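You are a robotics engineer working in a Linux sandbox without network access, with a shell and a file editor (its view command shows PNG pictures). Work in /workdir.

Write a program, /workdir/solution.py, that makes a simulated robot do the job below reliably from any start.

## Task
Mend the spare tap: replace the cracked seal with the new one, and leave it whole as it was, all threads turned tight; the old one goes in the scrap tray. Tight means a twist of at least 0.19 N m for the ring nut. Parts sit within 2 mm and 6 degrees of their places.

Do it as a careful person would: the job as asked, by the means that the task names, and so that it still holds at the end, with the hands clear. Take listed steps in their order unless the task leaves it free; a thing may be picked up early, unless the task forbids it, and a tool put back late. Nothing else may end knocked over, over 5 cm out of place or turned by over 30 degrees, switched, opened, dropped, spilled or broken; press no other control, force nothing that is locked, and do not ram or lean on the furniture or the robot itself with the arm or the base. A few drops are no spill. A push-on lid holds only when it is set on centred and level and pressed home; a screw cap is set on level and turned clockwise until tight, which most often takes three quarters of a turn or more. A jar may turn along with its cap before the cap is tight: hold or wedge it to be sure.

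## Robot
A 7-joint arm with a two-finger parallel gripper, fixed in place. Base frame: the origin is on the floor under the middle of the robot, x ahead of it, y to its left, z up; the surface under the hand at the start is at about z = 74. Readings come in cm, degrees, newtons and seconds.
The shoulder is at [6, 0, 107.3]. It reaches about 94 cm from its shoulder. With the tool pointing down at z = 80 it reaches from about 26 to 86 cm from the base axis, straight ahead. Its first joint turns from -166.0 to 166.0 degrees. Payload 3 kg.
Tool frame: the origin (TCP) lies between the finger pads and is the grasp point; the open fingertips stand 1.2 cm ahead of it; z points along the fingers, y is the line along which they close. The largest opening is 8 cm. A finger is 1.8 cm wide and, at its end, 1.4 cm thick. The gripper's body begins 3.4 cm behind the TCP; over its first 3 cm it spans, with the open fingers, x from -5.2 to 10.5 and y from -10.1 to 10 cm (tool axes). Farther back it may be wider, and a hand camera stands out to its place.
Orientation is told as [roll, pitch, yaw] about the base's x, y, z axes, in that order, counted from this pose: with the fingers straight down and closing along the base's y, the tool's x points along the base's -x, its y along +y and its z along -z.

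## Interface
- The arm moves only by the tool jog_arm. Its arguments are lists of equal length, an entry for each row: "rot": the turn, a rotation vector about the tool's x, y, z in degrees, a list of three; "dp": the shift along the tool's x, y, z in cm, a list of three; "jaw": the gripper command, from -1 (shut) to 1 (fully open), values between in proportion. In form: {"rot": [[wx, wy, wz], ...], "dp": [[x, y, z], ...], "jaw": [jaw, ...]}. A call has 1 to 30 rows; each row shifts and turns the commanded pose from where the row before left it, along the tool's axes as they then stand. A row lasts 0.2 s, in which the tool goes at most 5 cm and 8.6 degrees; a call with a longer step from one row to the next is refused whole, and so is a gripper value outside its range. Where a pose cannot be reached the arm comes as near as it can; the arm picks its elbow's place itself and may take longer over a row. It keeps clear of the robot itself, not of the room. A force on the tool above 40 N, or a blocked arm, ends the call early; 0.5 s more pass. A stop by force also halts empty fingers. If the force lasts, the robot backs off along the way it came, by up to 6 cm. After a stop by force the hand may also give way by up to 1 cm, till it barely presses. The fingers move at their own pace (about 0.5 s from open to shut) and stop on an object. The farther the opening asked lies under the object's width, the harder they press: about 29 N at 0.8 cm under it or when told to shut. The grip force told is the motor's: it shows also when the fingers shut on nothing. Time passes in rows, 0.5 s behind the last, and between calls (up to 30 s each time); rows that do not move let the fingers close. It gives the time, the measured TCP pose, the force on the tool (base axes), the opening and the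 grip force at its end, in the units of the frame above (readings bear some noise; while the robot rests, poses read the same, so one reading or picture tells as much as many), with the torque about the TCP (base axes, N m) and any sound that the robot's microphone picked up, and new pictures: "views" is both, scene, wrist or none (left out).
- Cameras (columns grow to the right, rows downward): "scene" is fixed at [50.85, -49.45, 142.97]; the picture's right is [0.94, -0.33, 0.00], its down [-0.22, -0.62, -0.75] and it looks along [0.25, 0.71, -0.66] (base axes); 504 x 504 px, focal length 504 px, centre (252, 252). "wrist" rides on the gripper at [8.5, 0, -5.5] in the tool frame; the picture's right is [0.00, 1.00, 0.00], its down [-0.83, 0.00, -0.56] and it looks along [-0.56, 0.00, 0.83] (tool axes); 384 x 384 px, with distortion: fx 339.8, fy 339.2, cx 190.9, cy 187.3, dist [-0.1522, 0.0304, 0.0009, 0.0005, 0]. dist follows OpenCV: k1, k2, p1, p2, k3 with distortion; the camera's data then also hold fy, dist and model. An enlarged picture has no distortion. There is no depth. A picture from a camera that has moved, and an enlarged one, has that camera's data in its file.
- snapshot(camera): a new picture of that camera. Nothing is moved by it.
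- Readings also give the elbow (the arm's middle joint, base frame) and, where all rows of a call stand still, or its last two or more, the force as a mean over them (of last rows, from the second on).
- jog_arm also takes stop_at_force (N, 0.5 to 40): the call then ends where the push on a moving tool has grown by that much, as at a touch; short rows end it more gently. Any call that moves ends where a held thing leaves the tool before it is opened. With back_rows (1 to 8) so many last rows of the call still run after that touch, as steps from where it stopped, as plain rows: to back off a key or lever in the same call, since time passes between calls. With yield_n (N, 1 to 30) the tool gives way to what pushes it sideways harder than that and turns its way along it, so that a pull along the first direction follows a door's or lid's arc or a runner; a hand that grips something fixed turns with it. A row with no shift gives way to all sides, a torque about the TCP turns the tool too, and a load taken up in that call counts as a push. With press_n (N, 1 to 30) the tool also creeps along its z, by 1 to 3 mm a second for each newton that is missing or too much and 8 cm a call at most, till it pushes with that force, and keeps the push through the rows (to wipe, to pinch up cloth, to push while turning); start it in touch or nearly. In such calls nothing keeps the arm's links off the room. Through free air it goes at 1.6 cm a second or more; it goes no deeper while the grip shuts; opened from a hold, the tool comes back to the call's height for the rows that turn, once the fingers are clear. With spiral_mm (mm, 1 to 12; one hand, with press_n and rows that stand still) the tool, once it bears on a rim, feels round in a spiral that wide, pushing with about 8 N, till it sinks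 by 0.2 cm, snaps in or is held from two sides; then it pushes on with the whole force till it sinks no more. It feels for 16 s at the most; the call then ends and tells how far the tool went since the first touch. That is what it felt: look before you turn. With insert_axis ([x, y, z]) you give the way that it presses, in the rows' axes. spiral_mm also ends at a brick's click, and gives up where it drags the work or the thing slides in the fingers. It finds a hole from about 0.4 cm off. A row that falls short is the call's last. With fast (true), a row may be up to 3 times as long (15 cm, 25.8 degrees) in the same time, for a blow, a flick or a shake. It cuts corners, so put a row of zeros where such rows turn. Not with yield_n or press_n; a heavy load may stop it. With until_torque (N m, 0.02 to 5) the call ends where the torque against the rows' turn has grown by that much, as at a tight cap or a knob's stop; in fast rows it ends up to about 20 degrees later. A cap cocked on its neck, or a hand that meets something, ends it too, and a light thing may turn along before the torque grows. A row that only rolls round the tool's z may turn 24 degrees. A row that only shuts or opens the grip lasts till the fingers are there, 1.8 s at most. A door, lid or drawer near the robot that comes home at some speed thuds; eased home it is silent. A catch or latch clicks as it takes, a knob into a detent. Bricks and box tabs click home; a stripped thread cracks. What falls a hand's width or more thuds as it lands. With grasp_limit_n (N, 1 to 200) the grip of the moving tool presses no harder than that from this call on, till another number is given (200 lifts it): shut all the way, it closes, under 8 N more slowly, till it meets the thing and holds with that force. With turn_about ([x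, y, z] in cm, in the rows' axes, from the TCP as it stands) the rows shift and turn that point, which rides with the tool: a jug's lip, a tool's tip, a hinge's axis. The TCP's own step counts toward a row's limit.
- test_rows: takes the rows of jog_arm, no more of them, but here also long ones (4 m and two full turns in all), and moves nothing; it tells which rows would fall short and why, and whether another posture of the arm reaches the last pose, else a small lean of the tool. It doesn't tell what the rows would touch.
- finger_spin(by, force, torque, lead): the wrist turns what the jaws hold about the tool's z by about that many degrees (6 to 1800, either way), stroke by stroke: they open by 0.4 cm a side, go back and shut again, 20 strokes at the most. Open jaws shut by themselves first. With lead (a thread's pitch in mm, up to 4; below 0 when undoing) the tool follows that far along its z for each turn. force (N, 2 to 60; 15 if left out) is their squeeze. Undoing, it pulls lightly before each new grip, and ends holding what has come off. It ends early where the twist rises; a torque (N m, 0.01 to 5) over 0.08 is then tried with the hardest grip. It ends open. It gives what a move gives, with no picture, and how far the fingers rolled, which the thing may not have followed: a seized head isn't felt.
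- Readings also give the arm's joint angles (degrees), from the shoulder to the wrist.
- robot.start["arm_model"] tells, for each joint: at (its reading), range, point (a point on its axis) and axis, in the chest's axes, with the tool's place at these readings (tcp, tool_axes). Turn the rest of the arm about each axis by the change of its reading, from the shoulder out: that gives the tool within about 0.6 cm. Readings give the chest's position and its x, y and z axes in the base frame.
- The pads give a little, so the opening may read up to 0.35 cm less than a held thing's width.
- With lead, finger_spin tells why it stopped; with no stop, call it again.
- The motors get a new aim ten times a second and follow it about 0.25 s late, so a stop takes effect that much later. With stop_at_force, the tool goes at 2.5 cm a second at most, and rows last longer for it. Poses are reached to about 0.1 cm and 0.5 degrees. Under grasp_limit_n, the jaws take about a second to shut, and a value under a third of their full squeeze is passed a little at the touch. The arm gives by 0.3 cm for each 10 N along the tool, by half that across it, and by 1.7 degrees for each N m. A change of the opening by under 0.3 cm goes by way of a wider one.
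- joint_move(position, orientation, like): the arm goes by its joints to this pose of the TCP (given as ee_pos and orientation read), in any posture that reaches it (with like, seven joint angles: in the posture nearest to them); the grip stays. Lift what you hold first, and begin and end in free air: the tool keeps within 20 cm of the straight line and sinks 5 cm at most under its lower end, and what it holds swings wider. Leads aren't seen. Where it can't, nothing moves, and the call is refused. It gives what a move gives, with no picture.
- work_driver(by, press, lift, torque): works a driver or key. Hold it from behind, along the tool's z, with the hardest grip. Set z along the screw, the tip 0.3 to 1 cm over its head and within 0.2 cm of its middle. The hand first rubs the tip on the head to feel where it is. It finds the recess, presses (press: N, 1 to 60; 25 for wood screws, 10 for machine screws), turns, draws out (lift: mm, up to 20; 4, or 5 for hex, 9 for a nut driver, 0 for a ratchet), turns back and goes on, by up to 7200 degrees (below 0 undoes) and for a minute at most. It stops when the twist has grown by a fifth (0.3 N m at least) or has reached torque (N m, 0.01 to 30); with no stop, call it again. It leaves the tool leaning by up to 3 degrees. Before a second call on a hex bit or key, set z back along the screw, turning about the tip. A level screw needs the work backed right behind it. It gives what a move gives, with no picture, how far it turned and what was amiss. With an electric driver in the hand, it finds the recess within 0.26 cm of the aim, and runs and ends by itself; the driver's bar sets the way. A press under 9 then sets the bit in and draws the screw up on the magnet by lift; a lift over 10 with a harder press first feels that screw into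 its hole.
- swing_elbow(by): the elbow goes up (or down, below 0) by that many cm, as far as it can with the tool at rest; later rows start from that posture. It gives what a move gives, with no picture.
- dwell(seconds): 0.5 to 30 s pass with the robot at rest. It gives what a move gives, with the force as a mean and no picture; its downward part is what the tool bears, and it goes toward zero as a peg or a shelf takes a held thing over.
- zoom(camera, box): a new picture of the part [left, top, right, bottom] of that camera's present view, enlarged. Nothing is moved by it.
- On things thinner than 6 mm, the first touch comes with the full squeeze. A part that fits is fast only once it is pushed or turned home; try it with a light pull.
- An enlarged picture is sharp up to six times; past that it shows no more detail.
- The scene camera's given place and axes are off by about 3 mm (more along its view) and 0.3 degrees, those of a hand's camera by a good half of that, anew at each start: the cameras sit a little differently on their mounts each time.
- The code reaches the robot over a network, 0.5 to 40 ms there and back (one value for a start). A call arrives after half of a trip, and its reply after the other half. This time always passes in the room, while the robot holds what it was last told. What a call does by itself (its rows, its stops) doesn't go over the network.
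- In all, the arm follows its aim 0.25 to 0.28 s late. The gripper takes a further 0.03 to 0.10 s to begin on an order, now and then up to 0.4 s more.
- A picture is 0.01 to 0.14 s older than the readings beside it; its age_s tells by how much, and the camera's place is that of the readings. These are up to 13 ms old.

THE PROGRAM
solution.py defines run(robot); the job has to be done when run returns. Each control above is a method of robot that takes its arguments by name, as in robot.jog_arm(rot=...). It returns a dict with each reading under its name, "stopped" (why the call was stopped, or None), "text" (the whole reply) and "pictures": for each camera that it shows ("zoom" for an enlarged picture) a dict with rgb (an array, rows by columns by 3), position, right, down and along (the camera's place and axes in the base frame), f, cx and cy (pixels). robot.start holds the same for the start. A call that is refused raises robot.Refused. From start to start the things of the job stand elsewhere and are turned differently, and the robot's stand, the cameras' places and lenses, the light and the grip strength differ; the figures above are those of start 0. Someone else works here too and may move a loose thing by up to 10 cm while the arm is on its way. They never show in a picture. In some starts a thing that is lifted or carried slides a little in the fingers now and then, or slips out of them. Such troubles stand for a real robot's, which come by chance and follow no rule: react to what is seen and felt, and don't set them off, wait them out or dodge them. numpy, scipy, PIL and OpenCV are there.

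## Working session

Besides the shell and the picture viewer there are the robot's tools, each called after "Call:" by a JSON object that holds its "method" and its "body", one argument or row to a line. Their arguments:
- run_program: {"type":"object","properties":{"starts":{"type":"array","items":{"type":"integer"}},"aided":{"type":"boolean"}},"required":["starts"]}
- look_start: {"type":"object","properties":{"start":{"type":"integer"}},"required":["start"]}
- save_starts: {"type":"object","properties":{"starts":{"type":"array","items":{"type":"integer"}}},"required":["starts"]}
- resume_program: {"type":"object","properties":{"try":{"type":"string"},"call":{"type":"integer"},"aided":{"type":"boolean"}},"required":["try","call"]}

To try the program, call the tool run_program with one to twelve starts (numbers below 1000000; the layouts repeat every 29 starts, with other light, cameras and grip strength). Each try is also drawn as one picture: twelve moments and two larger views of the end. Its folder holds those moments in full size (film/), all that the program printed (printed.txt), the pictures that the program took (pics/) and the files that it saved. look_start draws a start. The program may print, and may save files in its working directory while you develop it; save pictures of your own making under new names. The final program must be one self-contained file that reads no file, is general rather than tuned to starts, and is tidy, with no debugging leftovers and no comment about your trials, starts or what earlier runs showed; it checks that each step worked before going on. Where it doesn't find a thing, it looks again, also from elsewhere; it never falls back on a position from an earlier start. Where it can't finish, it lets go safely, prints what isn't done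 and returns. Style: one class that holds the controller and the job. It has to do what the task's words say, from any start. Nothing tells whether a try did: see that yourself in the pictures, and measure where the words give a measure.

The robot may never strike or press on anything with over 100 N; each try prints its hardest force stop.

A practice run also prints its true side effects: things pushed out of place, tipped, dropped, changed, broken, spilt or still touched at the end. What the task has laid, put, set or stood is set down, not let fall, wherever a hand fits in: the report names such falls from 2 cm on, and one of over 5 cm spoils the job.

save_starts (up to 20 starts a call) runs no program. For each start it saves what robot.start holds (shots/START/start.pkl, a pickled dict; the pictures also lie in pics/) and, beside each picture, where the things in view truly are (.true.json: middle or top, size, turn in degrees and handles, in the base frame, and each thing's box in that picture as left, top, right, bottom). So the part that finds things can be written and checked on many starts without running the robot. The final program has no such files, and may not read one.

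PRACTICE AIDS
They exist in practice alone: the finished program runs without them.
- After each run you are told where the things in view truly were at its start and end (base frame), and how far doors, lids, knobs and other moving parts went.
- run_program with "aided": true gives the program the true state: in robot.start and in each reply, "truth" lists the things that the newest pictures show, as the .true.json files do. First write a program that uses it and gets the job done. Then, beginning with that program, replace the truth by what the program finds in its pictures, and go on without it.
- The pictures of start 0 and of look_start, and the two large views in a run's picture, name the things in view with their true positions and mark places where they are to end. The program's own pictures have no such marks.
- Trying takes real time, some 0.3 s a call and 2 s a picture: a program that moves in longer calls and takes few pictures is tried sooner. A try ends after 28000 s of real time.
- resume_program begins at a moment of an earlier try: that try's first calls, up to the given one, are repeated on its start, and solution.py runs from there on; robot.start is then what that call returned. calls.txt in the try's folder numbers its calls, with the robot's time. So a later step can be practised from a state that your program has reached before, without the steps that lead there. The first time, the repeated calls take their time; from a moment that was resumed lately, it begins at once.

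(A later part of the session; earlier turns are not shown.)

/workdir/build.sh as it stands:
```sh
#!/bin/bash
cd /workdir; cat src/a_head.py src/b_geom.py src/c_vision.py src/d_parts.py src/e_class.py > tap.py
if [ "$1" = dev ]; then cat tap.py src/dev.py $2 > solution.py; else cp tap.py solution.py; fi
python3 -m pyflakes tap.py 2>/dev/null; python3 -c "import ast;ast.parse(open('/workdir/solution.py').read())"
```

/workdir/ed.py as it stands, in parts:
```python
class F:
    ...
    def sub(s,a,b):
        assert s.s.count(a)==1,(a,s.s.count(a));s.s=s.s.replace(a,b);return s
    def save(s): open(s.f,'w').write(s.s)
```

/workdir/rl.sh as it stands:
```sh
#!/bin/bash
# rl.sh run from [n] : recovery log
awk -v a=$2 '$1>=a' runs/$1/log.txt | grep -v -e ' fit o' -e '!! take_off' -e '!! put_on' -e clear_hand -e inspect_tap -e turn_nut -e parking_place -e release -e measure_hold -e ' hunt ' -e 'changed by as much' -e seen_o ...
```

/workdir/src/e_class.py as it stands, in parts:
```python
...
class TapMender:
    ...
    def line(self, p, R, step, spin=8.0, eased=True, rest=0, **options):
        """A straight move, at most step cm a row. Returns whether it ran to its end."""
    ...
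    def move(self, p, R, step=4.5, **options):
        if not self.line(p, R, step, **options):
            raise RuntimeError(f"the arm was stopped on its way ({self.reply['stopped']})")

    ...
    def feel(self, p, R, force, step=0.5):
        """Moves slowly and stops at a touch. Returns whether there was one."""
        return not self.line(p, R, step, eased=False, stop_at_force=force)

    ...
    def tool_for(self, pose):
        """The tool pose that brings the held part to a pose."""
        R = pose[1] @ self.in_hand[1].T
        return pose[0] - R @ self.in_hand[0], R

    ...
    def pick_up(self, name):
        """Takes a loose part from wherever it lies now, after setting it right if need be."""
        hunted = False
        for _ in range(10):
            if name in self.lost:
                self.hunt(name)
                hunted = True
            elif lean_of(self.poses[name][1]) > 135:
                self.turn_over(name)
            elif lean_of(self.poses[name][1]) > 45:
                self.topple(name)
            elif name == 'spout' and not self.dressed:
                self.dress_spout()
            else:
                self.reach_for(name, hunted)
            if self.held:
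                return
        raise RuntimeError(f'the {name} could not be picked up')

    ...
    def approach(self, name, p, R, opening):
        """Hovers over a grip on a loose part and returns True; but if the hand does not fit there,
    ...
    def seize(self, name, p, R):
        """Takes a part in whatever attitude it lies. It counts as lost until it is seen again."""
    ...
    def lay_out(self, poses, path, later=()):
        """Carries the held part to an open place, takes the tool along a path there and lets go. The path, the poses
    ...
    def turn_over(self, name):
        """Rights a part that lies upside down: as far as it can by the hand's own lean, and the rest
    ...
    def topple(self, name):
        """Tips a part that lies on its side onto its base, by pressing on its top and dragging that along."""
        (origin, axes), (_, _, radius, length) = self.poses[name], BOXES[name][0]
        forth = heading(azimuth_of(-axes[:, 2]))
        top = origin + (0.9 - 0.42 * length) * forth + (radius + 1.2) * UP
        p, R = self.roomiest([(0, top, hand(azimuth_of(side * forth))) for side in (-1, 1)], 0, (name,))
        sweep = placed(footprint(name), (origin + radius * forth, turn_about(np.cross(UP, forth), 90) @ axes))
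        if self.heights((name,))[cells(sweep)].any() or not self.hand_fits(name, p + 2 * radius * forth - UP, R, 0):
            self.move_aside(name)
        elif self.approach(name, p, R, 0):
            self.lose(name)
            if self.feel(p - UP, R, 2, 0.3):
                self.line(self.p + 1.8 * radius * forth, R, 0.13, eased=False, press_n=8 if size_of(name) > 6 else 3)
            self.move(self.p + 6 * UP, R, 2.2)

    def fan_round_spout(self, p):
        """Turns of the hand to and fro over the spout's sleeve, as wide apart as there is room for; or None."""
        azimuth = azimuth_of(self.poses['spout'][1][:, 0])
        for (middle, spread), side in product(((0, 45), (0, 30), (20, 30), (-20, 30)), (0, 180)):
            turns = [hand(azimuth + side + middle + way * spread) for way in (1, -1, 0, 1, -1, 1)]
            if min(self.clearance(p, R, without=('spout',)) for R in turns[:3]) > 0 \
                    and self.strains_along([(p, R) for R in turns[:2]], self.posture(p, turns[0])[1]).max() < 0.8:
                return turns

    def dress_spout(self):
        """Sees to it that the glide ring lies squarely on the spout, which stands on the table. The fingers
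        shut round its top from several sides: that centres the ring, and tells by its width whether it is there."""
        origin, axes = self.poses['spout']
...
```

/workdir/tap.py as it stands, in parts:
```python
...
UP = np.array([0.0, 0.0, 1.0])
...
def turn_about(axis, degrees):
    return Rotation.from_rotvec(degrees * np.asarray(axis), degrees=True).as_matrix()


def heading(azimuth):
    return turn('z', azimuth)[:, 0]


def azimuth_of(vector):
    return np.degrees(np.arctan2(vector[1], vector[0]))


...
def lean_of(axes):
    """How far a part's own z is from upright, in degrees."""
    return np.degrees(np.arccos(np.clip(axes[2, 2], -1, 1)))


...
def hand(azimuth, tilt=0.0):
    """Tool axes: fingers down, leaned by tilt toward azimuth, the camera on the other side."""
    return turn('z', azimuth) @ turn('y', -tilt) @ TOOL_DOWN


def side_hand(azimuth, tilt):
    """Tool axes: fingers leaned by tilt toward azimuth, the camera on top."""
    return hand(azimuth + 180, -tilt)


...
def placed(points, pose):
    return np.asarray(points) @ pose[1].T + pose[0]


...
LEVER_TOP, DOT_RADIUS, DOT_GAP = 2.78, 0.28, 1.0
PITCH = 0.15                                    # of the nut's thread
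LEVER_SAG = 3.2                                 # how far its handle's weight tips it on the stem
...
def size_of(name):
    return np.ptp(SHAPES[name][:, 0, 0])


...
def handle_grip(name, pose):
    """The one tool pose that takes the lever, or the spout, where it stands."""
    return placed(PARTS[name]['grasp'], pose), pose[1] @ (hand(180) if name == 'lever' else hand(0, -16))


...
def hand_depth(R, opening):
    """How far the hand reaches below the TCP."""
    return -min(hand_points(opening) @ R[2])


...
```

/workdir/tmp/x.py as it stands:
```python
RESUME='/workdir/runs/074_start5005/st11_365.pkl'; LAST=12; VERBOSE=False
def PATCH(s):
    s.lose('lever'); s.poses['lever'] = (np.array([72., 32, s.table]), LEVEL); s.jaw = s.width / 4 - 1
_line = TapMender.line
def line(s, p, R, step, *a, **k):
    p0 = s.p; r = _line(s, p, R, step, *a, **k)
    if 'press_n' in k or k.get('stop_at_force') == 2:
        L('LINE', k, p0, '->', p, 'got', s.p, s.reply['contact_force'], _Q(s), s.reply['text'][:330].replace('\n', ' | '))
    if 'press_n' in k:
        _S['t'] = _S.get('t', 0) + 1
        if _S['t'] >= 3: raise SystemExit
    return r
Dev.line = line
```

Call:
{"method": "resume_program", "body": {
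  "try": "073_start5005",
  "call": 406,
  "aided": true
}}

```text
start 5005: the program ran to its end; ended at 761 s after 84 calls; force stops 0; side effects: none; picture: runs/081_start5005/film.png
truly, at the start (base frame, cm): tap body middle [76.2, 13.5, 82.2], turned -76.0 degrees; new seal middle [54.6, 12.1, 74.5], turned 113.0 degrees; tap spout middle [70.2, 12.0, 82.7], turned -76.0 degrees; glide ring middle [76.1, 13.5, 85.0], turned -76.0 degrees; cover ring middle [76.2, 13.5, 87.9], turned -76.0 degrees; tap lever middle [73.5, 12.8, 90.0], turned -76.0 degrees; ring nut middle [76.2, 13.5, 86.4], turned -76.0 degrees; cracked seal middle [76.2, 13.5, 79.0], turned -76.0 degrees; scrap top [70.8, -8.0, 74.4], turned -74.0 degrees
truly, at the end (base frame, cm): tap body middle [76.2, 13.5, 82.2], turned -75.0 degrees; new seal middle [76.2, 13.5, 79.0], turned 127.0 degrees; tap spout middle [70.2, 12.1, 82.7], turned -77.0 degrees; glide ring middle [76.2, 13.5, 85.0], turned -79.0 degrees; cover ring middle [76.1, 13.5, 87.9], turned -75.0 degrees; tap lever middle [73.5, 12.8, 90.0], turned -75.0 degrees; ring nut middle [76.2, 13.5, 86.4], turned -77.0 degrees; cracked seal middle [70.2, -7.4, 74.9], turned -92.0 degrees; scrap top [70.8, -8.0, 74.4], turned -74.0 degrees; scrap tray middle [70.8, -8.0, 75.2], turned -74.0 degrees; leaflet middle [100.0, 14.6, 87.3], turned -94.0 degrees
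The tap is whole again with its new seal, and the old seal lies in the tray.
```

```bash
cd /workdir; ./rl.sh 081_start5005 0 40
```

```text
 614.1 new_things v1 [[73.6, 42.3, 74.0], [85.5, 55.5, 74.0], [100.9, 46.4, 74.0]] 
 622.6 match lever [2, 3] 0.25/0 0.24/180 0.23/90 0.44/90 o002
 622.6 examine lever [73.63 42.31 74. ] True [74.7 39.39 75.92] az 67.6 lean 90 TRUE [74.5, 42.5, 75.5] yaw -120.0 tilt 89 [72.8, 78.3] 
 651.2 seize lever w 2.80 tcp [73.53 39.89 75.94] F [-0.3, 0.7, -0.6] q [30, 71, 1, 50, -1, 58, -59] 
 665.9 lay_out [66.92 29.95 79.9 ] 
 665.9 move_aside lever 
 665.9 topple lever 
 670.7 new_things v4 [[67.0, 32.8, 74.0], [77.0, 56.2, 74.0]] 
 676.8 match lever [5, 6] 0.26/0 0.24/180 0.27/90 0.43/90 0.25/5 0.28/171 0.33/97 0.43/92 o004
 676.8 examine lever [67. 32.75 74. ] True [68.32 30.27 75.92] az 90.2 lean 90 TRUE [67.0, 33.2, 75.5] yaw -96.0 tilt 89 [72.8, 78.3] 
 698.2 LINE {'eased': False, 'stop_at_force': 2} [68.04 30.2 87.04] -> [68.05 30.27 78.12] got [68.04 30.22 79.13] [-0.6, 0.0, 0.6] [26, 46, 0, 92, -1, 41, 26] time_s: 698.2 |
 704.4 LINE {'eased': False, 'press_n': 8} [68.04 30.22 79.13] -> [71.64 30.23 79.13] got [71.64 30.19 76.42] [0.8, -0.5, 0.2] [25, 55, 0, 80, 0, 45, 25] time_s: 704.4 | ee_po
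 705.9 topple lever 
 710.6 new_things v7 [[68.0, 32.8, 74.0]] 
 716.7 match lever [8, 9] 0.53/0 0.34/180 0.23/90 0.26/90 o006
 716.7 examine lever [68. 32.75 74. ] True [68.23 30.04 74. ] az 87.8 lean 0 TRUE [68.4, 32.8, 75.4] yaw 178.0 tilt 0 [74.0, 76.8] 
 730.0 confirm lever True [68.27 29.97 74. ] az 88.9 TRUE [68.4, 32.8, 75.4] yaw 178.0 tilt 0 [74.0, 76.8] 
 749.2 lower_onto_tap [76.17 13.37 89.22] F [-0.4, -0.4, -0.9] q [12, 39, -1, 85, 1, 56, -5] 
 752.5 press_home [76.19 13.41 88.79] F [-0.4, 0.1, -0.4] 
 756.5 put_on lever ===== 
 759.9 swivel 0 now -0.8 TRUE [70.2, 12.1, 82.7] yaw -77.0 tilt 1 [79.4, 86.0] q [12, 24, -2, 90, 1, 81, -1] 
```

```bash
cd /workdir; rm -rf src_v12; cp -r src src_v12; (echo "WHICH={'lever':'side','spout':'side'}; LAST=5; ATTEMPTS=3"; cat tmp/lay3.py) > tmp/x.py; ./build.sh dev tmp/x.py
```

```text
(no output)
```

Call:
{"method": "run_program", "body": {
  "starts": [5000,5003,5006,5010],
  "aided": true
}}

```text
start 5000: the program ran to its end; ended at 655 s after 405 calls; force stops 0; side effects: mt glide on the floor; picture: runs/082_start5000/film.png
truly, at the start (base frame, cm): tap body middle [70.2, 22.4, 82.2], turned -51.0 degrees; new seal middle [51.5, -0.4, 74.5], turned -95.0 degrees; tap spout middle [65.4, 18.5, 82.7], turned -51.0 degrees; glide ring middle [70.2, 22.4, 85.0], turned -51.0 degrees; cover ring middle [70.2, 22.4, 87.9], turned -51.0 degrees; tap lever middle [68.0, 20.7, 90.0], turned -51.0 degrees; ring nut middle [70.2, 22.4, 86.4], turned -51.0 degrees; cracked seal middle [70.2, 22.4, 79.0], turned -51.0 degrees; scrap top [70.2, -4.2, 74.4], turned -36.0 degrees
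truly, at the end (base frame, cm): tap body middle [70.2, 22.4, 82.2], turned -51.0 degrees; new seal middle [51.5, -0.4, 74.5], turned -95.0 degrees; tap spout middle [60.8, 7.3, 77.2], turned -40.0 degrees; glide ring middle [35.9, 35.8, 0.5], turned 58.0 degrees; cover ring middle [52.2, 30.4, 74.7], turned -51.0 degrees; tap lever middle [62.8, 39.4, 75.4], turned 110.0 degrees; ring nut middle [58.2, -13.7, 74.8], turned -172.0 degrees; cracked seal middle [70.2, 22.5, 79.0], turned -51.0 degrees; scrap top [70.2, -4.2, 74.4], turned -36.0 degrees; scrap tray middle [70.2, -4.2, 75.2], turned -36.0 degrees; leaflet middle [95.8, 8.7, 87.3], turned -83.0 degrees
Trying to take off the lever: the lever left the fingers
Trying to take off the spout: the spout left the fingers
Trying to take off the spout: the glide ring is not to be seen
Trying to take off the spout: the glide ring is not to be seen
Not done: take off the spout

start 5003: the program ran to its end; ended at 488 s after 265 calls; force stops 0; side effects: none; picture: runs/082_start5003/film.png
truly, at the start (base frame, cm): tap body middle [56.5, 54.7, 82.2], turned -56.0 degrees; new seal middle [52.5, 30.8, 74.5], turned 140.0 degrees; tap spout middle [51.4, 51.2, 82.7], turned -56.0 degrees; glide ring middle [56.4, 54.6, 85.0], turned -56.0 degrees; cover ring middle [56.5, 54.7, 87.9], turned -56.0 degrees; tap lever middle [54.2, 53.1, 90.0], turned -56.0 degrees; ring nut middle [56.5, 54.7, 86.4], turned -56.0 degrees; cracked seal middle [56.5, 54.7, 79.0], turned -56.0 degrees; scrap top [64.7, 36.2, 74.4], turned -89.0 degrees
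truly, at the end (base frame, cm): tap body middle [56.5, 54.7, 82.2], turned -56.0 degrees; new seal middle [52.5, 30.8, 74.5], turned 140.0 degrees; glide ring middle [82.4, 25.7, 74.5], turned 134.0 degrees; cover ring middle [42.5, 64.8, 74.7], turned -56.0 degrees; tap lever middle [70.0, 18.4, 75.4], turned 34.0 degrees; ring nut middle [58.5, 20.7, 74.8], turned 179.0 degrees; cracked seal middle [56.5, 54.7, 79.0], turned -55.0 degrees; scrap top [64.7, 36.2, 74.4], turned -89.0 degrees; scrap tray middle [64.7, 36.2, 75.2], turned -89.0 degrees; leaflet middle [90.4, 50.8, 87.3], turned -88.0 degrees
Trying to take off the lever: the lever left the fingers
Trying to take off the spout: the spout left the fingers
Trying to take off the spout: the spout lies where the hand cannot get at it
Trying to take off the spout: the spout lies where the hand cannot get at it
Not done: take off the spout

start 5006: the program ran to its end; ended at 470 s after 278 calls; force stops 0; side effects: none; picture: runs/082_start5006/film.png
truly, at the start (base frame, cm): tap body middle [68.8, 23.8, 82.2], turned -146.0 degrees; new seal middle [62.0, 9.3, 74.5], turned -102.0 degrees; tap spout middle [65.3, 28.9, 82.7], turned -146.0 degrees; glide ring middle [68.8, 23.8, 85.0], turned -146.0 degrees; cover ring middle [68.8, 23.8, 87.9], turned -146.0 degrees; tap lever middle [67.2, 26.1, 90.0], turned -146.0 degrees; ring nut middle [68.8, 23.8, 86.4], turned -146.0 degrees; cracked seal middle [68.8, 23.8, 79.0], turned -146.0 degrees; scrap top [77.6, 3.9, 74.4], turned -102.0 degrees
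truly, at the end (base frame, cm): tap body middle [68.8, 23.8, 82.2], turned -146.0 degrees; new seal middle [62.0, 9.3, 74.5], turned -102.0 degrees; tap spout middle [65.4, 50.9, 77.2], turned -146.0 degrees; glide ring middle [68.9, 45.8, 79.5], turned -145.0 degrees; cover ring middle [58.8, 47.9, 74.7], turned -146.0 degrees; tap lever middle [69.7, -10.9, 75.4], turned 20.0 degrees; ring nut middle [58.6, -6.2, 74.8], turned 86.0 degrees; cracked seal middle [68.8, 23.7, 79.0], turned -145.0 degrees; scrap top [77.6, 3.9, 74.4], turned -102.0 degrees
Trying to take off the lever: the lever left the fingers
Trying to take off the spout: the arm cannot reach its place
The tap is whole again with its new seal, and the old seal lies in the tray.

start 5010: the program ran to its end; ended at 656 s after 357 calls; force stops 0; side effects: none; picture: runs/082_start5010/film.png
truly, at the start (base frame, cm): tap body middle [69.6, 19.4, 82.2], turned -89.0 degrees; new seal middle [57.7, -12.9, 74.5], turned -78.0 degrees; tap spout middle [63.4, 19.3, 82.7], turned -89.0 degrees; glide ring middle [69.5, 19.4, 85.0], turned -89.0 degrees; cover ring middle [69.6, 19.4, 87.9], turned -89.0 degrees; tap lever middle [66.8, 19.3, 90.0], turned -89.0 degrees; ring nut middle [69.6, 19.4, 86.4], turned -89.0 degrees; cracked seal middle [69.6, 19.4, 79.0], turned -89.0 degrees; scrap top [67.6, -0.7, 74.4], turned -5.0 degrees
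truly, at the end (base frame, cm): tap body middle [69.6, 19.4, 82.2], turned -89.0 degrees; new seal middle [53.5, 8.0, 75.3], turned -62.0 degrees; tap spout middle [67.7, -20.1, 75.8], turned -7.0 degrees; glide ring middle [77.1, -2.0, 74.5], turned -91.0 degrees; cover ring middle [51.4, 9.7, 74.7], turned -89.0 degrees; tap lever middle [61.2, 35.6, 75.4], turned -55.0 degrees; ring nut middle [55.8, 41.2, 74.8], turned 105.0 degrees; cracked seal middle [69.6, 19.4, 79.0], turned -89.0 degrees; scrap top [67.6, -0.7, 74.4], turned -5.0 degrees; soap bottle middle [59.9, -35.1, 79.4], turned -106.0 degrees; scrap tray middle [67.6, -0.7, 75.2], turned -5.0 degrees; parts rack middle [71.0, -43.0, 77.0], turned -90.0 degrees; pump collar middle [51.0, -37.0, 75.4], turned -90.0 degrees
Trying to take off the lever: the lever left the fingers
Trying to take off the spout: the spout left the fingers
Trying to take off the spout: the hand met something on its way down to the spout
Trying to take off the spout: the spout left the fingers
Not done: take off the spout
```

```bash
cd /workdir; cp solution_v11.txt solution.py; for s in 5000 5003 5006 5010; do echo == $s; ./rl.sh 082_start$s 60 200 | grep -v -e new_things -e ' match ' -e 'confirm' -e 'lay_out' | head -32; done
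```

```text
== 5000
 78.4 LAID lever side
 98.2 examine lever [64.93 32.84 74. ] True [66.71 32.29 75.92] az -72.1 lean 90 TRUE [66.1, 29.4, 76.3] yaw 98.0 tilt 89 [73.7, 78.9] 
 98.2 swivel_from False 
 126.7 seize lever w 2.77 tcp [65.49 31.91 75.9 ] F [-0.9, 0.2, -0.3] q [34, 48, -6, 95, 7, 38, 74] 
 143.8 move_aside lever 
 143.8 topple lever 
 155.0 examine lever [62.53 37.37 74. ] True [60.39 38.73 75.92] az 10.5 lean 90 TRUE [63.1, 37.8, 75.5] yaw 18.0 tilt 89 [72.8, 78.3] 
 180.4 topple lever 
 191.4 examine lever [62.86 39.04 74. ] True [60.26 38.33 74. ] az 20.5 lean 0 TRUE [62.7, 39.3, 75.4] yaw 111.0 tilt 0 [74.0, 76.8] 
 217.8 take_off lever ===== 
 246.1 take_off cover ===== 
 352.4 take_off nut ===== 
 395.0 LAID spout side
 414.6 examine spout [60.03 8.29 74. ] True [64.91 11.95 74. ] az -129.5 lean 0 TRUE [60.9, 7.3, 77.2] yaw -40.0 tilt 0 [74.0, 80.4] 
 477.2 examine glide ring [77.44 48.15 74. ] False [64.91 11.95 74. ] az -129.5 lean 0 TRUE [35.9, 35.8, 0.5] yaw 58.0 tilt 180 [0.0, 1.0] 
 485.7 examine glide ring [70. -4. 74.4] False [64.91 11.95 74. ] az -129.5 lean 0 TRUE [35.9, 35.8, 0.5] yaw 58.0 tilt 180 [0.0, 1.0] 
 494.3 examine glide ring [70.31 22.39 75.2 ] False [64.91 11.95 74. ] az -129.5 lean 0 TRUE [35.9, 35.8, 0.5] yaw 58.0 tilt 180 [0.0, 1.0] 
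 506.0 examine glide ring [81.5 13. 74. ] False [64.91 11.95 74. ] az -129.5 lean 0 TRUE [35.9, 35.8, 0.5] yaw 58.0 tilt 180 [0.0, 1.0] 
 514.7 examine glide ring [54. 49.75 74. ] False [64.91 11.95 74. ] az -129.5 lean 0 TRUE [35.9, 35.8, 0.5] yaw 58.0 tilt 180 [0.0, 1.0] 
 531.6 examine glide ring [89.29 37.81 74. ] False [64.91 11.95 74. ] az -129.5 lean 0 TRUE [35.9, 35.8, 0.5] yaw 58.0 tilt 180 [0.0, 1.0] 
 539.4 !! fetch_glide_ring RuntimeError('the glide ring is not to be seen')
 539.4 !! dress_spout RuntimeError('the glide ring is not to be seen')
 597.8 examine glide ring [77.37 48.67 74. ] False [64.91 11.95 74. ] az -129.5 lean 0 TRUE [35.9, 35.8, 0.5] yaw 58.0 tilt 180 [0.0, 1.0] 
 605.8 examine glide ring [70. -4. 74.4] False [64.91 11.95 74. ] az -129.5 lean 0 TRUE [35.9, 35.8, 0.5] yaw 58.0 tilt 180 [0.0, 1.0] 
 614.6 examine glide ring [70.31 22.4 75.2 ] False [64.91 11.95 74. ] az -129.5 lean 0 TRUE [35.9, 35.8, 0.5] yaw 58.0 tilt 180 [0.0, 1.0] 
 624.7 examine glide ring [81. 13. 74.] False [64.91 11.95 74. ] az -129.5 lean 0 TRUE [35.9, 35.8, 0.5] yaw 58.0 tilt 180 [0.0, 1.0] 
 632.2 examine glide ring [53.46 49.75 74. ] False [64.91 11.95 74. ] az -129.5 lean 0 TRUE [35.9, 35.8, 0.5] yaw 58.0 tilt 180 [0.0, 1.0] 
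 645.4 examine glide ring [89.49 38.3 74. ] False [64.91 11.95 74. ] az -129.5 lean 0 TRUE [35.9, 35.8, 0.5] yaw 58.0 tilt 180 [0.0, 1.0] 
 654.6 !! fetch_glide_ring RuntimeError('the glide ring is not to be seen')
 654.6 !! dress_spout RuntimeError('the glide ring is not to be seen')
== 5003
 77.7 LAID lever side
 99.5 examine lever [56.25 18.25 74.04] True [57.19 19.32 76.82] az -138.2 lean 180 TRUE [55.2, 17.5, 75.4] yaw 132.0 tilt 180 [74.0, 76.8] 
 99.5 swivel_from False 
 122.1 seize lever w 3.88 tcp [57.19 19.34 75.74] F [-0.2, -0.2, -0.4] q [29, 49, -1, 93, -24, 77, -22] 
 140.0 move_aside lever 
 140.0 turn_over lever 
 152.9 examine lever [66.38 22.37 74.04] True [68.33 20.7 76.82] az 131.7 lean 180 TRUE [66.5, 22.8, 75.4] yaw 42.0 tilt 180 [74.0, 76.8] 
 172.9 seize lever w 3.87 tcp [68.43 20.6 75.86] F [-0.2, 0.3, -0.2] q [10, 54, 3, 83, 26, 62, -136] 
 199.3 turn_over lever 
 211.3 examine lever [71.73 18.38 74.04] True [70.68 20.83 74.04] az -56.5 lean 0 TRUE [72.3, 18.6, 75.4] yaw 34.0 tilt 0 [74.0, 76.8] 
 239.7 take_off lever ===== 
 269.4 take_off cover ===== 
 379.1 take_off nut ===== 
 426.4 LAID spout side
 447.1 examine spout [89.25 7.25 74.04] True [90.41 13.44 76.48] az -132.5 lean 90 TRUE [88.4, 6.8, 75.9] yaw 45.0 tilt 90 [72.7, 79.1] 
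 447.1 swivel_from False 
 447.1 !! move_aside RuntimeError('the spout lies where the hand cannot get at it')
 447.1 !! topple RuntimeError('the spout lies where the hand cannot get at it')
 473.5 swivel_from False 
 473.5 !! move_aside RuntimeError('the spout lies where the hand cannot get at it')
 473.5 !! topple RuntimeError('the spout lies where the hand cannot get at it')
== 5006
 81.6 LAID lever side
 104.8 examine lever [ 68.11 -15.93 74. ] True [ 69.53 -13.77 76.78] az -133.1 lean 180 TRUE [67.8, -15.8, 75.4] yaw 137.0 tilt 180 [74.0, 76.8] 
 104.8 swivel_from False 
 128.2 seize lever w 3.84 tcp [ 69.48 -13.71 75.75] F [-0.2, 0.6, 0.4] q [0, 54, -2, 86, -44, 65, -43] 
 146.3 move_aside lever 
 146.3 turn_over lever 
 157.9 examine lever [62.38 -4.95 74. ] True [64.72 -6.06 76.78] az 168.6 lean 180 TRUE [62.2, -5.5, 75.4] yaw 78.0 tilt 180 [74.0, 76.8] 
 175.0 seize lever w 3.92 tcp [64.9 -6.05 75.78] F [0.6, -0.3, 0.3] q [-15, 52, 10, 86, -5, 73, -172] 
 201.2 turn_over lever 
 213.9 examine lever [ 67.92 -10.26 74. ] True [67.68 -7.55 74. ] az -69.8 lean 0 TRUE [68.7, -10.1, 75.4] yaw 20.0 tilt 0 [74.0, 76.8] 
 242.5 take_off lever ===== 
 274.6 take_off cover ===== 
 378.8 take_off nut ===== 
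 436.0 swing_over FAILED 
 467.0 take_off spout ===== 
== 5010
 80.2 LAID lever side
 98.7 examine lever [66.75 30.75 74.01] True [68.59 30.04 74.01] az -147.3 lean 0 TRUE [66.4, 28.6, 75.4] yaw -57.0 tilt 0 [74.0, 76.8] 
 126.0 seize lever w 3.87 tcp [68.61 30.08 75.69] F [-0.4, 0.4, -0.4] q [29, 60, 0, 70, -18, 66, -39] 
 142.8 move_aside lever 
 153.7 examine lever [61.63 35.88 74.01] True [63.68 37.4 74.01] az -144.1 lean 0 TRUE [61.5, 35.8, 75.4] yaw -55.0 tilt 0 [74.0, 76.8] 
 180.3 take_off lever ===== 
 208.1 take_off cover ===== 
 316.7 take_off nut ===== 
 362.4 LAID spout side
 384.3 examine spout [ 69.5 -29.75 74.01] True [ 75.22 -26.54 76.46] az -177.5 lean 90 TRUE [69.1, -30.1, 75.8] yaw 2.0 tilt 90 [72.5, 79.1] 
 408.8 topple spout 
 420.7 examine spout [ 69.6 -26.66 74.01] True [ 74.37 -22.24 76.46] az -165.2 lean 90 TRUE [69.3, -26.9, 75.8] yaw 14.0 tilt 90 [72.5, 79.1] 
 445.3 topple spout 
 457.1 examine spout [ 68.41 -22.02 74.01] True [ 73.26 -17.95 76.46] az -163.1 lean 90 TRUE [68.3, -22.8, 75.8] yaw 16.0 tilt 90 [72.5, 79.1] 
 486.6 topple spout 
 501.0 examine spout [ 67.88 -18.82 74.01] True [ 72.14 -14.08 76.46] az -154.5 lean 90 TRUE [67.9, -19.7, 75.8] yaw 24.0 tilt 90 [72.5, 79.1] 
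 529.8 topple spout 
 541.9 examine spout [ 66.04 -15.26 74.01] True [ 70.36 -10.26 76.46] az -153.0 lean 90 TRUE [66.4, -16.0, 75.8] yaw 27.0 tilt 90 [72.5, 79.1] 
 560.5 !! seize RuntimeError('the hand met something on its way down to the spout')
 560.5 !! move_aside RuntimeError('the hand met something on its way down to the spout')
 560.5 !! topple RuntimeError('the hand met something on its way down to the spout')
 576.7 examine spout [ 66.02 -15.1 74.01] True [ 70.4 -10.24 76.46] az -153.2 lean 90 TRUE [66.4, -16.0, 75.8] yaw 27.0 tilt 90 [72.5, 79.1] 
 597.3 seize spout w 1.83 tcp [ 67.09 -15.74 75.86] F [0.0, -1.0, -0.5] q [-15, 42, 0, 106, 0, 31, -41] 
 612.5 move_aside spout 
 612.5 topple spout 
 625.5 examine spout [ 67.41 -19.4 74.01] True [ 72.79 -15.91 76.46] az -168.1 lean 90 TRUE [67.5, -20.3, 75.8] yaw 10.0 tilt 90 [72.5, 79.1] 
 649.8 seize spout w 1.83 tcp [ 68.15 -20.32 75.83] F [-1.3, -0.8, 0.2] q [-18, 45, 0, 101, 0, 34, -30] 
 653.5 STOP [ 68.18 -20.39 89.29] [-0.4, 0.4, 2.8] [-0.07, -0.08, 0.01] 0.01 stopped in row 8: the held thing left the tool; the commanded pose is 
 653.5 !! rise RuntimeError('the spout left the fingers')
 653.5 !! move_aside RuntimeError('the spout left the fingers')
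 653.5 !! topple RuntimeError('the spout left the fingers')
```

```bash
cd /workdir; ls runs/082_start5010/st05*; cat > tmp/e.py <<'E'
from ed import F
F('e_class.py').sub('''(0.9 - 0.42 * length) * forth''', '''(0.9 - min(0.42 * length, 1.2)) * forth''').sub(
'''press_n=8 if size_of(name) > 6 else 3)''', '''press_n=press)''').sub(
'''        forth = heading(azimuth_of(-axes[:, 2]))
''', '''        forth, press = heading(azimuth_of(-axes[:, 2])), {'lever': 8, 'spout': 12}.get(name, 3)
''').save()
E
PYTHONPATH=.:$PYTHONPATH python3 tmp/e.py; echo "ATTEMPTS=1" > tmp/p3.py; f=$(cd runs; ls 082_start5010/st05_* | sort -t_ -k3 -n | sed -n 2p); echo $f; ./res.sh $f 5 tmp/p3.py
```

```text
runs/082_start5010/st05_191.pkl
runs/082_start5010/st05_217.pkl
runs/082_start5010/st05_306.pkl
runs/082_start5010/st05_357.pkl
082_start5010/st05_217.pkl
```

Call:
{"method": "resume_program", "body": {
  "try": "082_start5010",
  "call": 217,
  "aided": true
}}

```text
start 5010: the program ran to its end; ended at 570 s after 94 calls; force stops 1, the hardest at 40 N; side effects: none; picture: runs/083_start5010/film.png
truly, at the start (base frame, cm): tap body middle [69.6, 19.4, 82.2], turned -89.0 degrees; new seal middle [57.7, -12.9, 74.5], turned -78.0 degrees; tap spout middle [63.4, 19.3, 82.7], turned -89.0 degrees; glide ring middle [69.5, 19.4, 85.0], turned -89.0 degrees; cover ring middle [69.6, 19.4, 87.9], turned -89.0 degrees; tap lever middle [66.8, 19.3, 90.0], turned -89.0 degrees; ring nut middle [69.6, 19.4, 86.4], turned -89.0 degrees; cracked seal middle [69.6, 19.4, 79.0], turned -89.0 degrees; scrap top [67.6, -0.7, 74.4], turned -5.0 degrees
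truly, at the end (base frame, cm): tap body middle [69.6, 19.4, 82.2], turned -89.0 degrees; new seal middle [57.7, -12.9, 74.5], turned -78.0 degrees; tap spout middle [66.5, -32.2, 75.8], turned -16.0 degrees; glide ring middle [77.1, -2.0, 74.5], turned -91.0 degrees; cover ring middle [51.6, 9.2, 74.7], turned -89.0 degrees; cracked seal middle [69.6, 19.4, 79.0], turned -89.0 degrees; scrap top [67.6, -0.7, 74.4], turned -5.0 degrees; pump barrel middle [74.0, -45.5, 81.4], turned -90.0 degrees; pump piston middle [74.0, -40.3, 77.5], turned -90.0 degrees; soap bottle middle [59.5, -36.1, 79.4], turned -111.0 degrees; pump spring middle [68.0, -40.3, 76.7], turned -90.0 degrees; sponge fin middle [67.2, -45.5, 79.9], turned -90.0 degrees; parts rack middle [71.0, -43.0, 77.0], turned -90.0 degrees; pump collar middle [51.0, -37.0, 75.4], turned -90.0 degrees; neck seal middle [59.0, -45.0, 74.4], turned -90.0 degrees; scrap tray middle [67.6, -0.7, 75.2], turned -5.0 degrees
Trying to take off the spout: the spout could not be picked up
Not done: take off the spout
```

```bash
cd /workdir; ./rl.sh 083_start5010 0 60 | grep -v -e new_things -e ' match '
```

```text
 381.1 examine spout [ 69.5 -29.5 74.01] True [ 75.24 -26.56 76.46] az -177.7 lean 90 TRUE [69.1, -30.1, 75.8] yaw 2.0 tilt 90 [72.5, 79.1] 
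 404.2 STOP [ 75.09 -22.7 75.22] [-0.2, -0.1, 0.5] [0.0, -0.01, 0.01] 0.0 stopped in row 3: the force on the tool passed its limit at 40 N (the 
 405.7 topple spout 
 417.8 examine spout [ 69. -30.5 74.01] True [ 74.72 -27.33 76.46] az -179.5 lean 90 TRUE [68.5, -30.5, 75.8] yaw -1.0 tilt 90 [72.5, 79.1] 
 441.8 topple spout 
 454.1 examine spout [ 70.75 -30.75 74.01] True [ 74.48 -28.13 76.46] az 176.7 lean 90 TRUE [68.1, -30.9, 75.8] yaw -5.0 tilt 90 [72.5, 79.1] 
 478.2 topple spout 
 490.5 examine spout [ 70.75 -31. 74.01] True [ 74.08 -28.84 76.46] az 173.6 lean 90 TRUE [67.6, -31.3, 75.8] yaw -8.0 tilt 90 [72.5, 79.1] 
 515.5 topple spout 
 528.1 examine spout [ 70.5 -31.5 74.01] True [ 73.7 -29.64 76.46] az 170.7 lean 90 TRUE [67.1, -31.7, 75.8] yaw -11.0 tilt 90 [72.5, 79.1] 
 552.1 topple spout 
 564.9 examine spout [ 71. -32. 74.01] True [ 73.25 -30.72 76.46] az 165.8 lean 90 TRUE [66.5, -32.2, 75.8] yaw -16.0 tilt 90 [72.5, 79.1] 
```

```bash
cd /workdir; cp src_v12/e_class.py src/e_class.py; cat > tmp/e.py <<'E'
from ed import F
F('e_class.py').sub('''            if self.feel(p - UP, R, 2, 0.3):
                self.line(self.p + 1.8 * radius * forth, R, 0.13, eased=False, press_n=8 if size_of(name) > 6 else 3)
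            self.move(self.p + 6 * UP, R, 2.2)
''', '''            self.feel(p - UP, R, 2, 0.3)
            for _ in range(int(6 * radius)):
                if self.p[2] > p[2] - 0.7:
                    self.move(self.p + 0.3 * forth, R, 0.16, eased=False, press_n=8 if name == 'lever' else 3)
            self.move(self.p + 6 * UP, R, 2.2)

    def stand_spout_up(self):
        """Takes the spout, which lies on its side, by its mouth and sets it down again a quarter turn on."""
        origin, axes = self.poses['spout']
        p, R = placed(MOUTH, (origin, axes)), hand(azimuth_of(-axes[:, 2]), 30)
        p = p - R[:, 2] * max(0, self.table + 0.3 + hand_depth(R, 4) - p[2])
        if self.approach('spout', p, R, 4):
            self.seize('spout', p, R)
            pose = np.zeros(3), turn_about(R[:, 1], 90) @ axes
            self.lay_out([pose], [self.tool_for(pose)], [handle_grip('spout', pose)])
''').sub('''            elif lean_of(self.poses[name][1]) > 135:
                self.turn_over(name)
''', '''            elif name == 'spout' and lean_of(self.poses[name][1]) > 45:
                self.stand_spout_up()
            elif lean_of(self.poses[name][1]) > 135:
                self.turn_over(name)
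''').save()
F('d_parts.py').sub('''PITCH = 0.15 ''', '''MOUTH = (13.7, 0, 2)                            # the middle of the pipe's downturned end, in the spout's frame
PITCH = 0.15 ''').save()
E
PYTHONPATH=.:$PYTHONPATH python3 tmp/e.py; ./res.sh 082_start5010/st05_217.pkl 5 tmp/p3.py; python3 -c "
from tap import *
for t in (50,55,60,65): print(t, hand_depth(side_hand(0,t),4))
print(hand_depth(hand(0,30),4))"
```

```text
50 1.4607851304309272
55 1.6784966667230505
60 2.2533320996790795
65 2.8110183147574332
1.4892304845413264
```

Call:
{"method": "resume_program", "body": {
  "try": "082_start5010",
  "call": 217,
  "aided": true
}}

```text
start 5010: the program ran to its end; ended at 405 s after 20 calls; force stops 0; side effects: none; picture: runs/084_start5010/film.png
truly, at the start (base frame, cm): tap body middle [69.6, 19.4, 82.2], turned -89.0 degrees; new seal middle [57.7, -12.9, 74.5], turned -78.0 degrees; tap spout middle [63.4, 19.3, 82.7], turned -89.0 degrees; glide ring middle [69.5, 19.4, 85.0], turned -89.0 degrees; cover ring middle [69.6, 19.4, 87.9], turned -89.0 degrees; tap lever middle [66.8, 19.3, 90.0], turned -89.0 degrees; ring nut middle [69.6, 19.4, 86.4], turned -89.0 degrees; cracked seal middle [69.6, 19.4, 79.0], turned -89.0 degrees; scrap top [67.6, -0.7, 74.4], turned -5.0 degrees
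truly, at the end (base frame, cm): tap body middle [69.6, 19.4, 82.2], turned -89.0 degrees; new seal middle [57.7, -12.9, 74.5], turned -78.0 degrees; tap spout middle [69.1, -30.1, 75.8], turned 2.0 degrees; glide ring middle [77.1, -2.0, 74.5], turned -91.0 degrees; cover ring middle [51.6, 9.2, 74.7], turned -89.0 degrees; cracked seal middle [69.6, 19.4, 79.0], turned -89.0 degrees; scrap top [67.6, -0.7, 74.4], turned -5.0 degrees; pump barrel middle [74.0, -45.5, 81.4], turned -90.0 degrees; pump piston middle [74.0, -40.3, 77.5], turned -90.0 degrees; pump spring middle [68.0, -40.3, 76.7], turned -90.0 degrees; sponge fin middle [67.2, -45.5, 79.9], turned -90.0 degrees; soap bottle middle [59.9, -35.1, 79.4], turned -106.0 degrees; parts rack middle [71.0, -43.0, 77.0], turned -90.0 degrees; neck seal middle [59.0, -45.0, 74.4], turned -90.0 degrees; pump collar middle [51.0, -37.0, 75.4], turned -90.0 degrees; pump head middle [51.1, -46.5, 75.1], turned -90.0 degrees
Trying to take off the spout: the hand met something on its way down to the spout
Not done: take off the spout
```

```bash
cd /workdir; ./rl.sh 084_start5010 0 60 | grep -v -e new_things -e ' match '
```

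```text
 380.9 examine spout [ 69.5 -29.75 74.01] True [ 75.21 -26.55 76.46] az -177.9 lean 90 TRUE [69.1, -30.1, 75.8] yaw 2.0 tilt 90 [72.5, 79.1] 
 401.7 !! seize RuntimeError('the hand met something on its way down to the spout')
 401.7 !! move_aside RuntimeError('the hand met something on its way down to the spout')
```

```bash
cd /workdir; echo "ATTEMPTS=3" > tmp/p3.py; sed -i 's/^MOUTH = (13.7, 0, 2)   /MOUTH = (13.7, 0, 2.3) /' src/d_parts.py; ./res.sh 082_start5010/st05_357.pkl 5 tmp/p3.py
```

```text
(no output)
```

Call:
{"method": "resume_program", "body": {
  "try": "082_start5010",
  "call": 357,
  "aided": true
}}

```text
start 5010: the program ran to its end; ended at 1206 s after 290 calls; force stops 0; side effects: none; picture: runs/085_start5010/film.png
truly, at the start (base frame, cm): tap body middle [69.6, 19.4, 82.2], turned -89.0 degrees; new seal middle [57.7, -12.9, 74.5], turned -78.0 degrees; tap spout middle [63.4, 19.3, 82.7], turned -89.0 degrees; glide ring middle [69.5, 19.4, 85.0], turned -89.0 degrees; cover ring middle [69.6, 19.4, 87.9], turned -89.0 degrees; tap lever middle [66.8, 19.3, 90.0], turned -89.0 degrees; ring nut middle [69.6, 19.4, 86.4], turned -89.0 degrees; cracked seal middle [69.6, 19.4, 79.0], turned -89.0 degrees; scrap top [67.6, -0.7, 74.4], turned -5.0 degrees
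truly, at the end (base frame, cm): tap body middle [69.6, 19.4, 82.2], turned -89.0 degrees; new seal middle [53.5, 8.0, 75.3], turned -62.0 degrees; tap spout middle [72.9, -21.4, 75.8], turned 57.0 degrees; glide ring middle [77.1, -2.0, 74.5], turned -91.0 degrees; cover ring middle [51.4, 9.7, 74.7], turned -89.0 degrees; tap lever middle [61.2, 35.6, 75.4], turned -55.0 degrees; cracked seal middle [69.6, 19.4, 79.0], turned -89.0 degrees; scrap top [67.6, -0.7, 74.4], turned -5.0 degrees; soap bottle middle [59.9, -35.1, 79.4], turned -106.0 degrees; scrap tray middle [67.6, -0.7, 75.2], turned -5.0 degrees; pump piston middle [74.0, -40.3, 77.5], turned -90.0 degrees; pump barrel middle [74.0, -45.5, 81.4], turned -90.0 degrees; pump spring middle [68.0, -40.3, 76.7], turned -90.0 degrees; sponge fin middle [67.2, -45.5, 79.9], turned -90.0 degrees; parts rack middle [71.0, -43.0, 77.0], turned -90.0 degrees; neck seal middle [59.0, -45.0, 74.4], turned -90.0 degrees
Trying to take off the spout: the hand met something on its way down to the spout
Trying to take off the spout: the spout could not be picked up
Trying to take off the spout: the spout could not be picked up
Not done: take off the spout
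```

```bash
cd /workdir; ./rl.sh 085_start5010 0 70 | grep -v -e new_things -e ' match '
```

```text
 667.0 examine spout [ 64.98 -20.73 74.01] True [ 70.81 -17.7 76.46] az -176.9 lean 90 TRUE [64.9, -21.2, 75.8] yaw 1.0 tilt 90 [72.5, 79.1] 
 686.1 !! seize RuntimeError('the hand met something on its way down to the spout')
 686.1 !! move_aside RuntimeError('the hand met something on its way down to the spout')
 699.9 examine spout [ 65.03 -20.3 74.01] True [ 70.8 -17.43 76.46] az -176.4 lean 90 TRUE [64.9, -21.0, 75.8] yaw 2.0 tilt 90 [72.5, 79.1] 
 720.0 seize spout w 1.81 tcp [ 64.52 -21.47 76.74] F [-0.6, 0.1, 0.0] q [-5, 42, -15, 108, 19, 33, 99] 
 736.4 lay_out [ 67.85 -20.15 80.77] 
 736.4 move_aside spout 
 749.4 examine spout [ 67. -19.75 74.01] True [ 64.22 -13.95 76.46] az -88.1 lean 90 TRUE [67.8, -20.1, 75.8] yaw 92.0 tilt 90 [72.5, 79.1] 
 774.1 seize spout w 0.78 tcp [ 68.25 -13.87 76.63] F [-1.0, -0.7, 4.4] q [-13, 42, 0, 105, -1, 32, -58] 
 786.9 lay_out [ 71.46 -14.7 81.76] 
 786.9 move_aside spout 
 798.4 examine spout [ 73.99 -22.6 74.01] True [ 68.37 -19.99 76.46] az -51.6 lean 90 TRUE [74.8, -22.8, 75.8] yaw 129.0 tilt 90 [72.5, 79.1] 
 818.6 seize spout w 1.84 tcp [ 74.48 -22.2 75.93] F [0.2, -0.2, 0.7] q [-16, 55, -2, 81, 2, 44, 33] 
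 833.1 lay_out [ 73.73 -18.9 79.97] 
 833.1 move_aside spout 
 844.2 examine spout [ 73.26 -18.89 74.01] True [ 68.6 -14.87 76.46] az -68.8 lean 90 TRUE [73.9, -19.4, 75.8] yaw 111.0 tilt 90 [72.5, 79.1] 
 869.6 seize spout w 1.86 tcp [ 73.72 -18.72 75.84] F [0.2, -0.5, -0.4] q [-16, 53, 0, 86, 0, 42, -126] 
 879.8 lay_out [ 74.68 -18.49 79.72] 
 879.8 move_aside spout 
 893.6 examine spout [ 74.2 -18.93 74.01] True [ 71.06 -13.31 76.46] az -85.2 lean 90 TRUE [74.9, -19.3, 75.8] yaw 94.0 tilt 90 [72.5, 79.1] 
 921.6 seize spout w 1.83 tcp [ 75.92 -21.87 75.5 ] F [0.0, 0.1, -0.3] q [-12, 59, -7, 75, 8, 47, 64] 
 937.0 lay_out [ 74.46 -23.32 79.45] 
 937.0 move_aside spout 
 948.5 examine spout [ 74.09 -20.32 74.01] True [ 72.33 -13.8 76.46] az -101.7 lean 90 TRUE [74.3, -20.6, 75.8] yaw 78.0 tilt 90 [72.5, 79.1] 
 972.0 seize spout w 1.85 tcp [ 74.6 -19.84 75.91] F [0.5, 0.6, 2.2] q [-18, 54, 2, 83, -2, 43, -93] 
 986.4 lay_out [ 69.79 -18.49 79.82] 
 986.4 move_aside spout 
 999.6 examine spout [ 69.05 -19.15 74.01] True [ 69.42 -12.33 76.46] az -116.9 lean 90 TRUE [69.4, -19.4, 75.8] yaw 62.0 tilt 90 [72.5, 79.1] 
1019.8 seize spout w 1.83 tcp [ 70.01 -18.77 75.83] F [0.6, -0.7, -0.3] q [-5, 48, -12, 97, 15, 37, 91] 
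1035.6 lay_out [ 71.05 -19.77 79.64] 
1035.6 move_aside spout 
1047.9 examine spout [ 71.04 -20.31 74.01] True [ 69.3 -13.75 76.46] az -102.7 lean 90 TRUE [71.2, -20.6, 75.8] yaw 77.0 tilt 90 [72.5, 79.1] 
1068.5 seize spout w 1.84 tcp [ 71.44 -23.41 75.5 ] F [0.7, 0.9, 0.3] q [-12, 52, -9, 88, 10, 41, 78] 
1083.8 lay_out [ 69.61 -22.36 79.56] 
1083.8 move_aside spout 
1096.9 examine spout [ 69.51 -18.85 74.01] True [ 70.47 -12.36 76.46] az -119.5 lean 90 TRUE [70.4, -19.4, 75.8] yaw 60.0 tilt 90 [72.5, 79.1] 
1122.5 seize spout w 1.84 tcp [ 70.74 -18.8 75.92] F [0.1, 0.6, -0.1] q [-18, 48, 2, 94, -3, 38, -75] 
1138.2 lay_out [ 71.04 -20.01 79.8 ] 
1138.2 move_aside spout 
1152.0 examine spout [ 70.81 -20.51 74.01] True [ 69.52 -13.91 76.46] az -106.4 lean 90 TRUE [71.0, -20.8, 75.8] yaw 74.0 tilt 90 [72.5, 79.1] 
1174.5 seize spout w 1.86 tcp [ 71.26 -20.07 75.87] F [-0.3, -0.3, 0.0] q [-18, 49, 1, 92, -2, 38, -90] 
1189.1 lay_out [ 73.15 -20.75 79.84] 
1189.1 move_aside spout 
1201.9 examine spout [ 72.83 -20.96 74.01] True [ 73.36 -14.47 76.46] az -122.9 lean 90 TRUE [72.9, -21.4, 75.8] yaw 57.0 tilt 90 [72.5, 79.1] 
```

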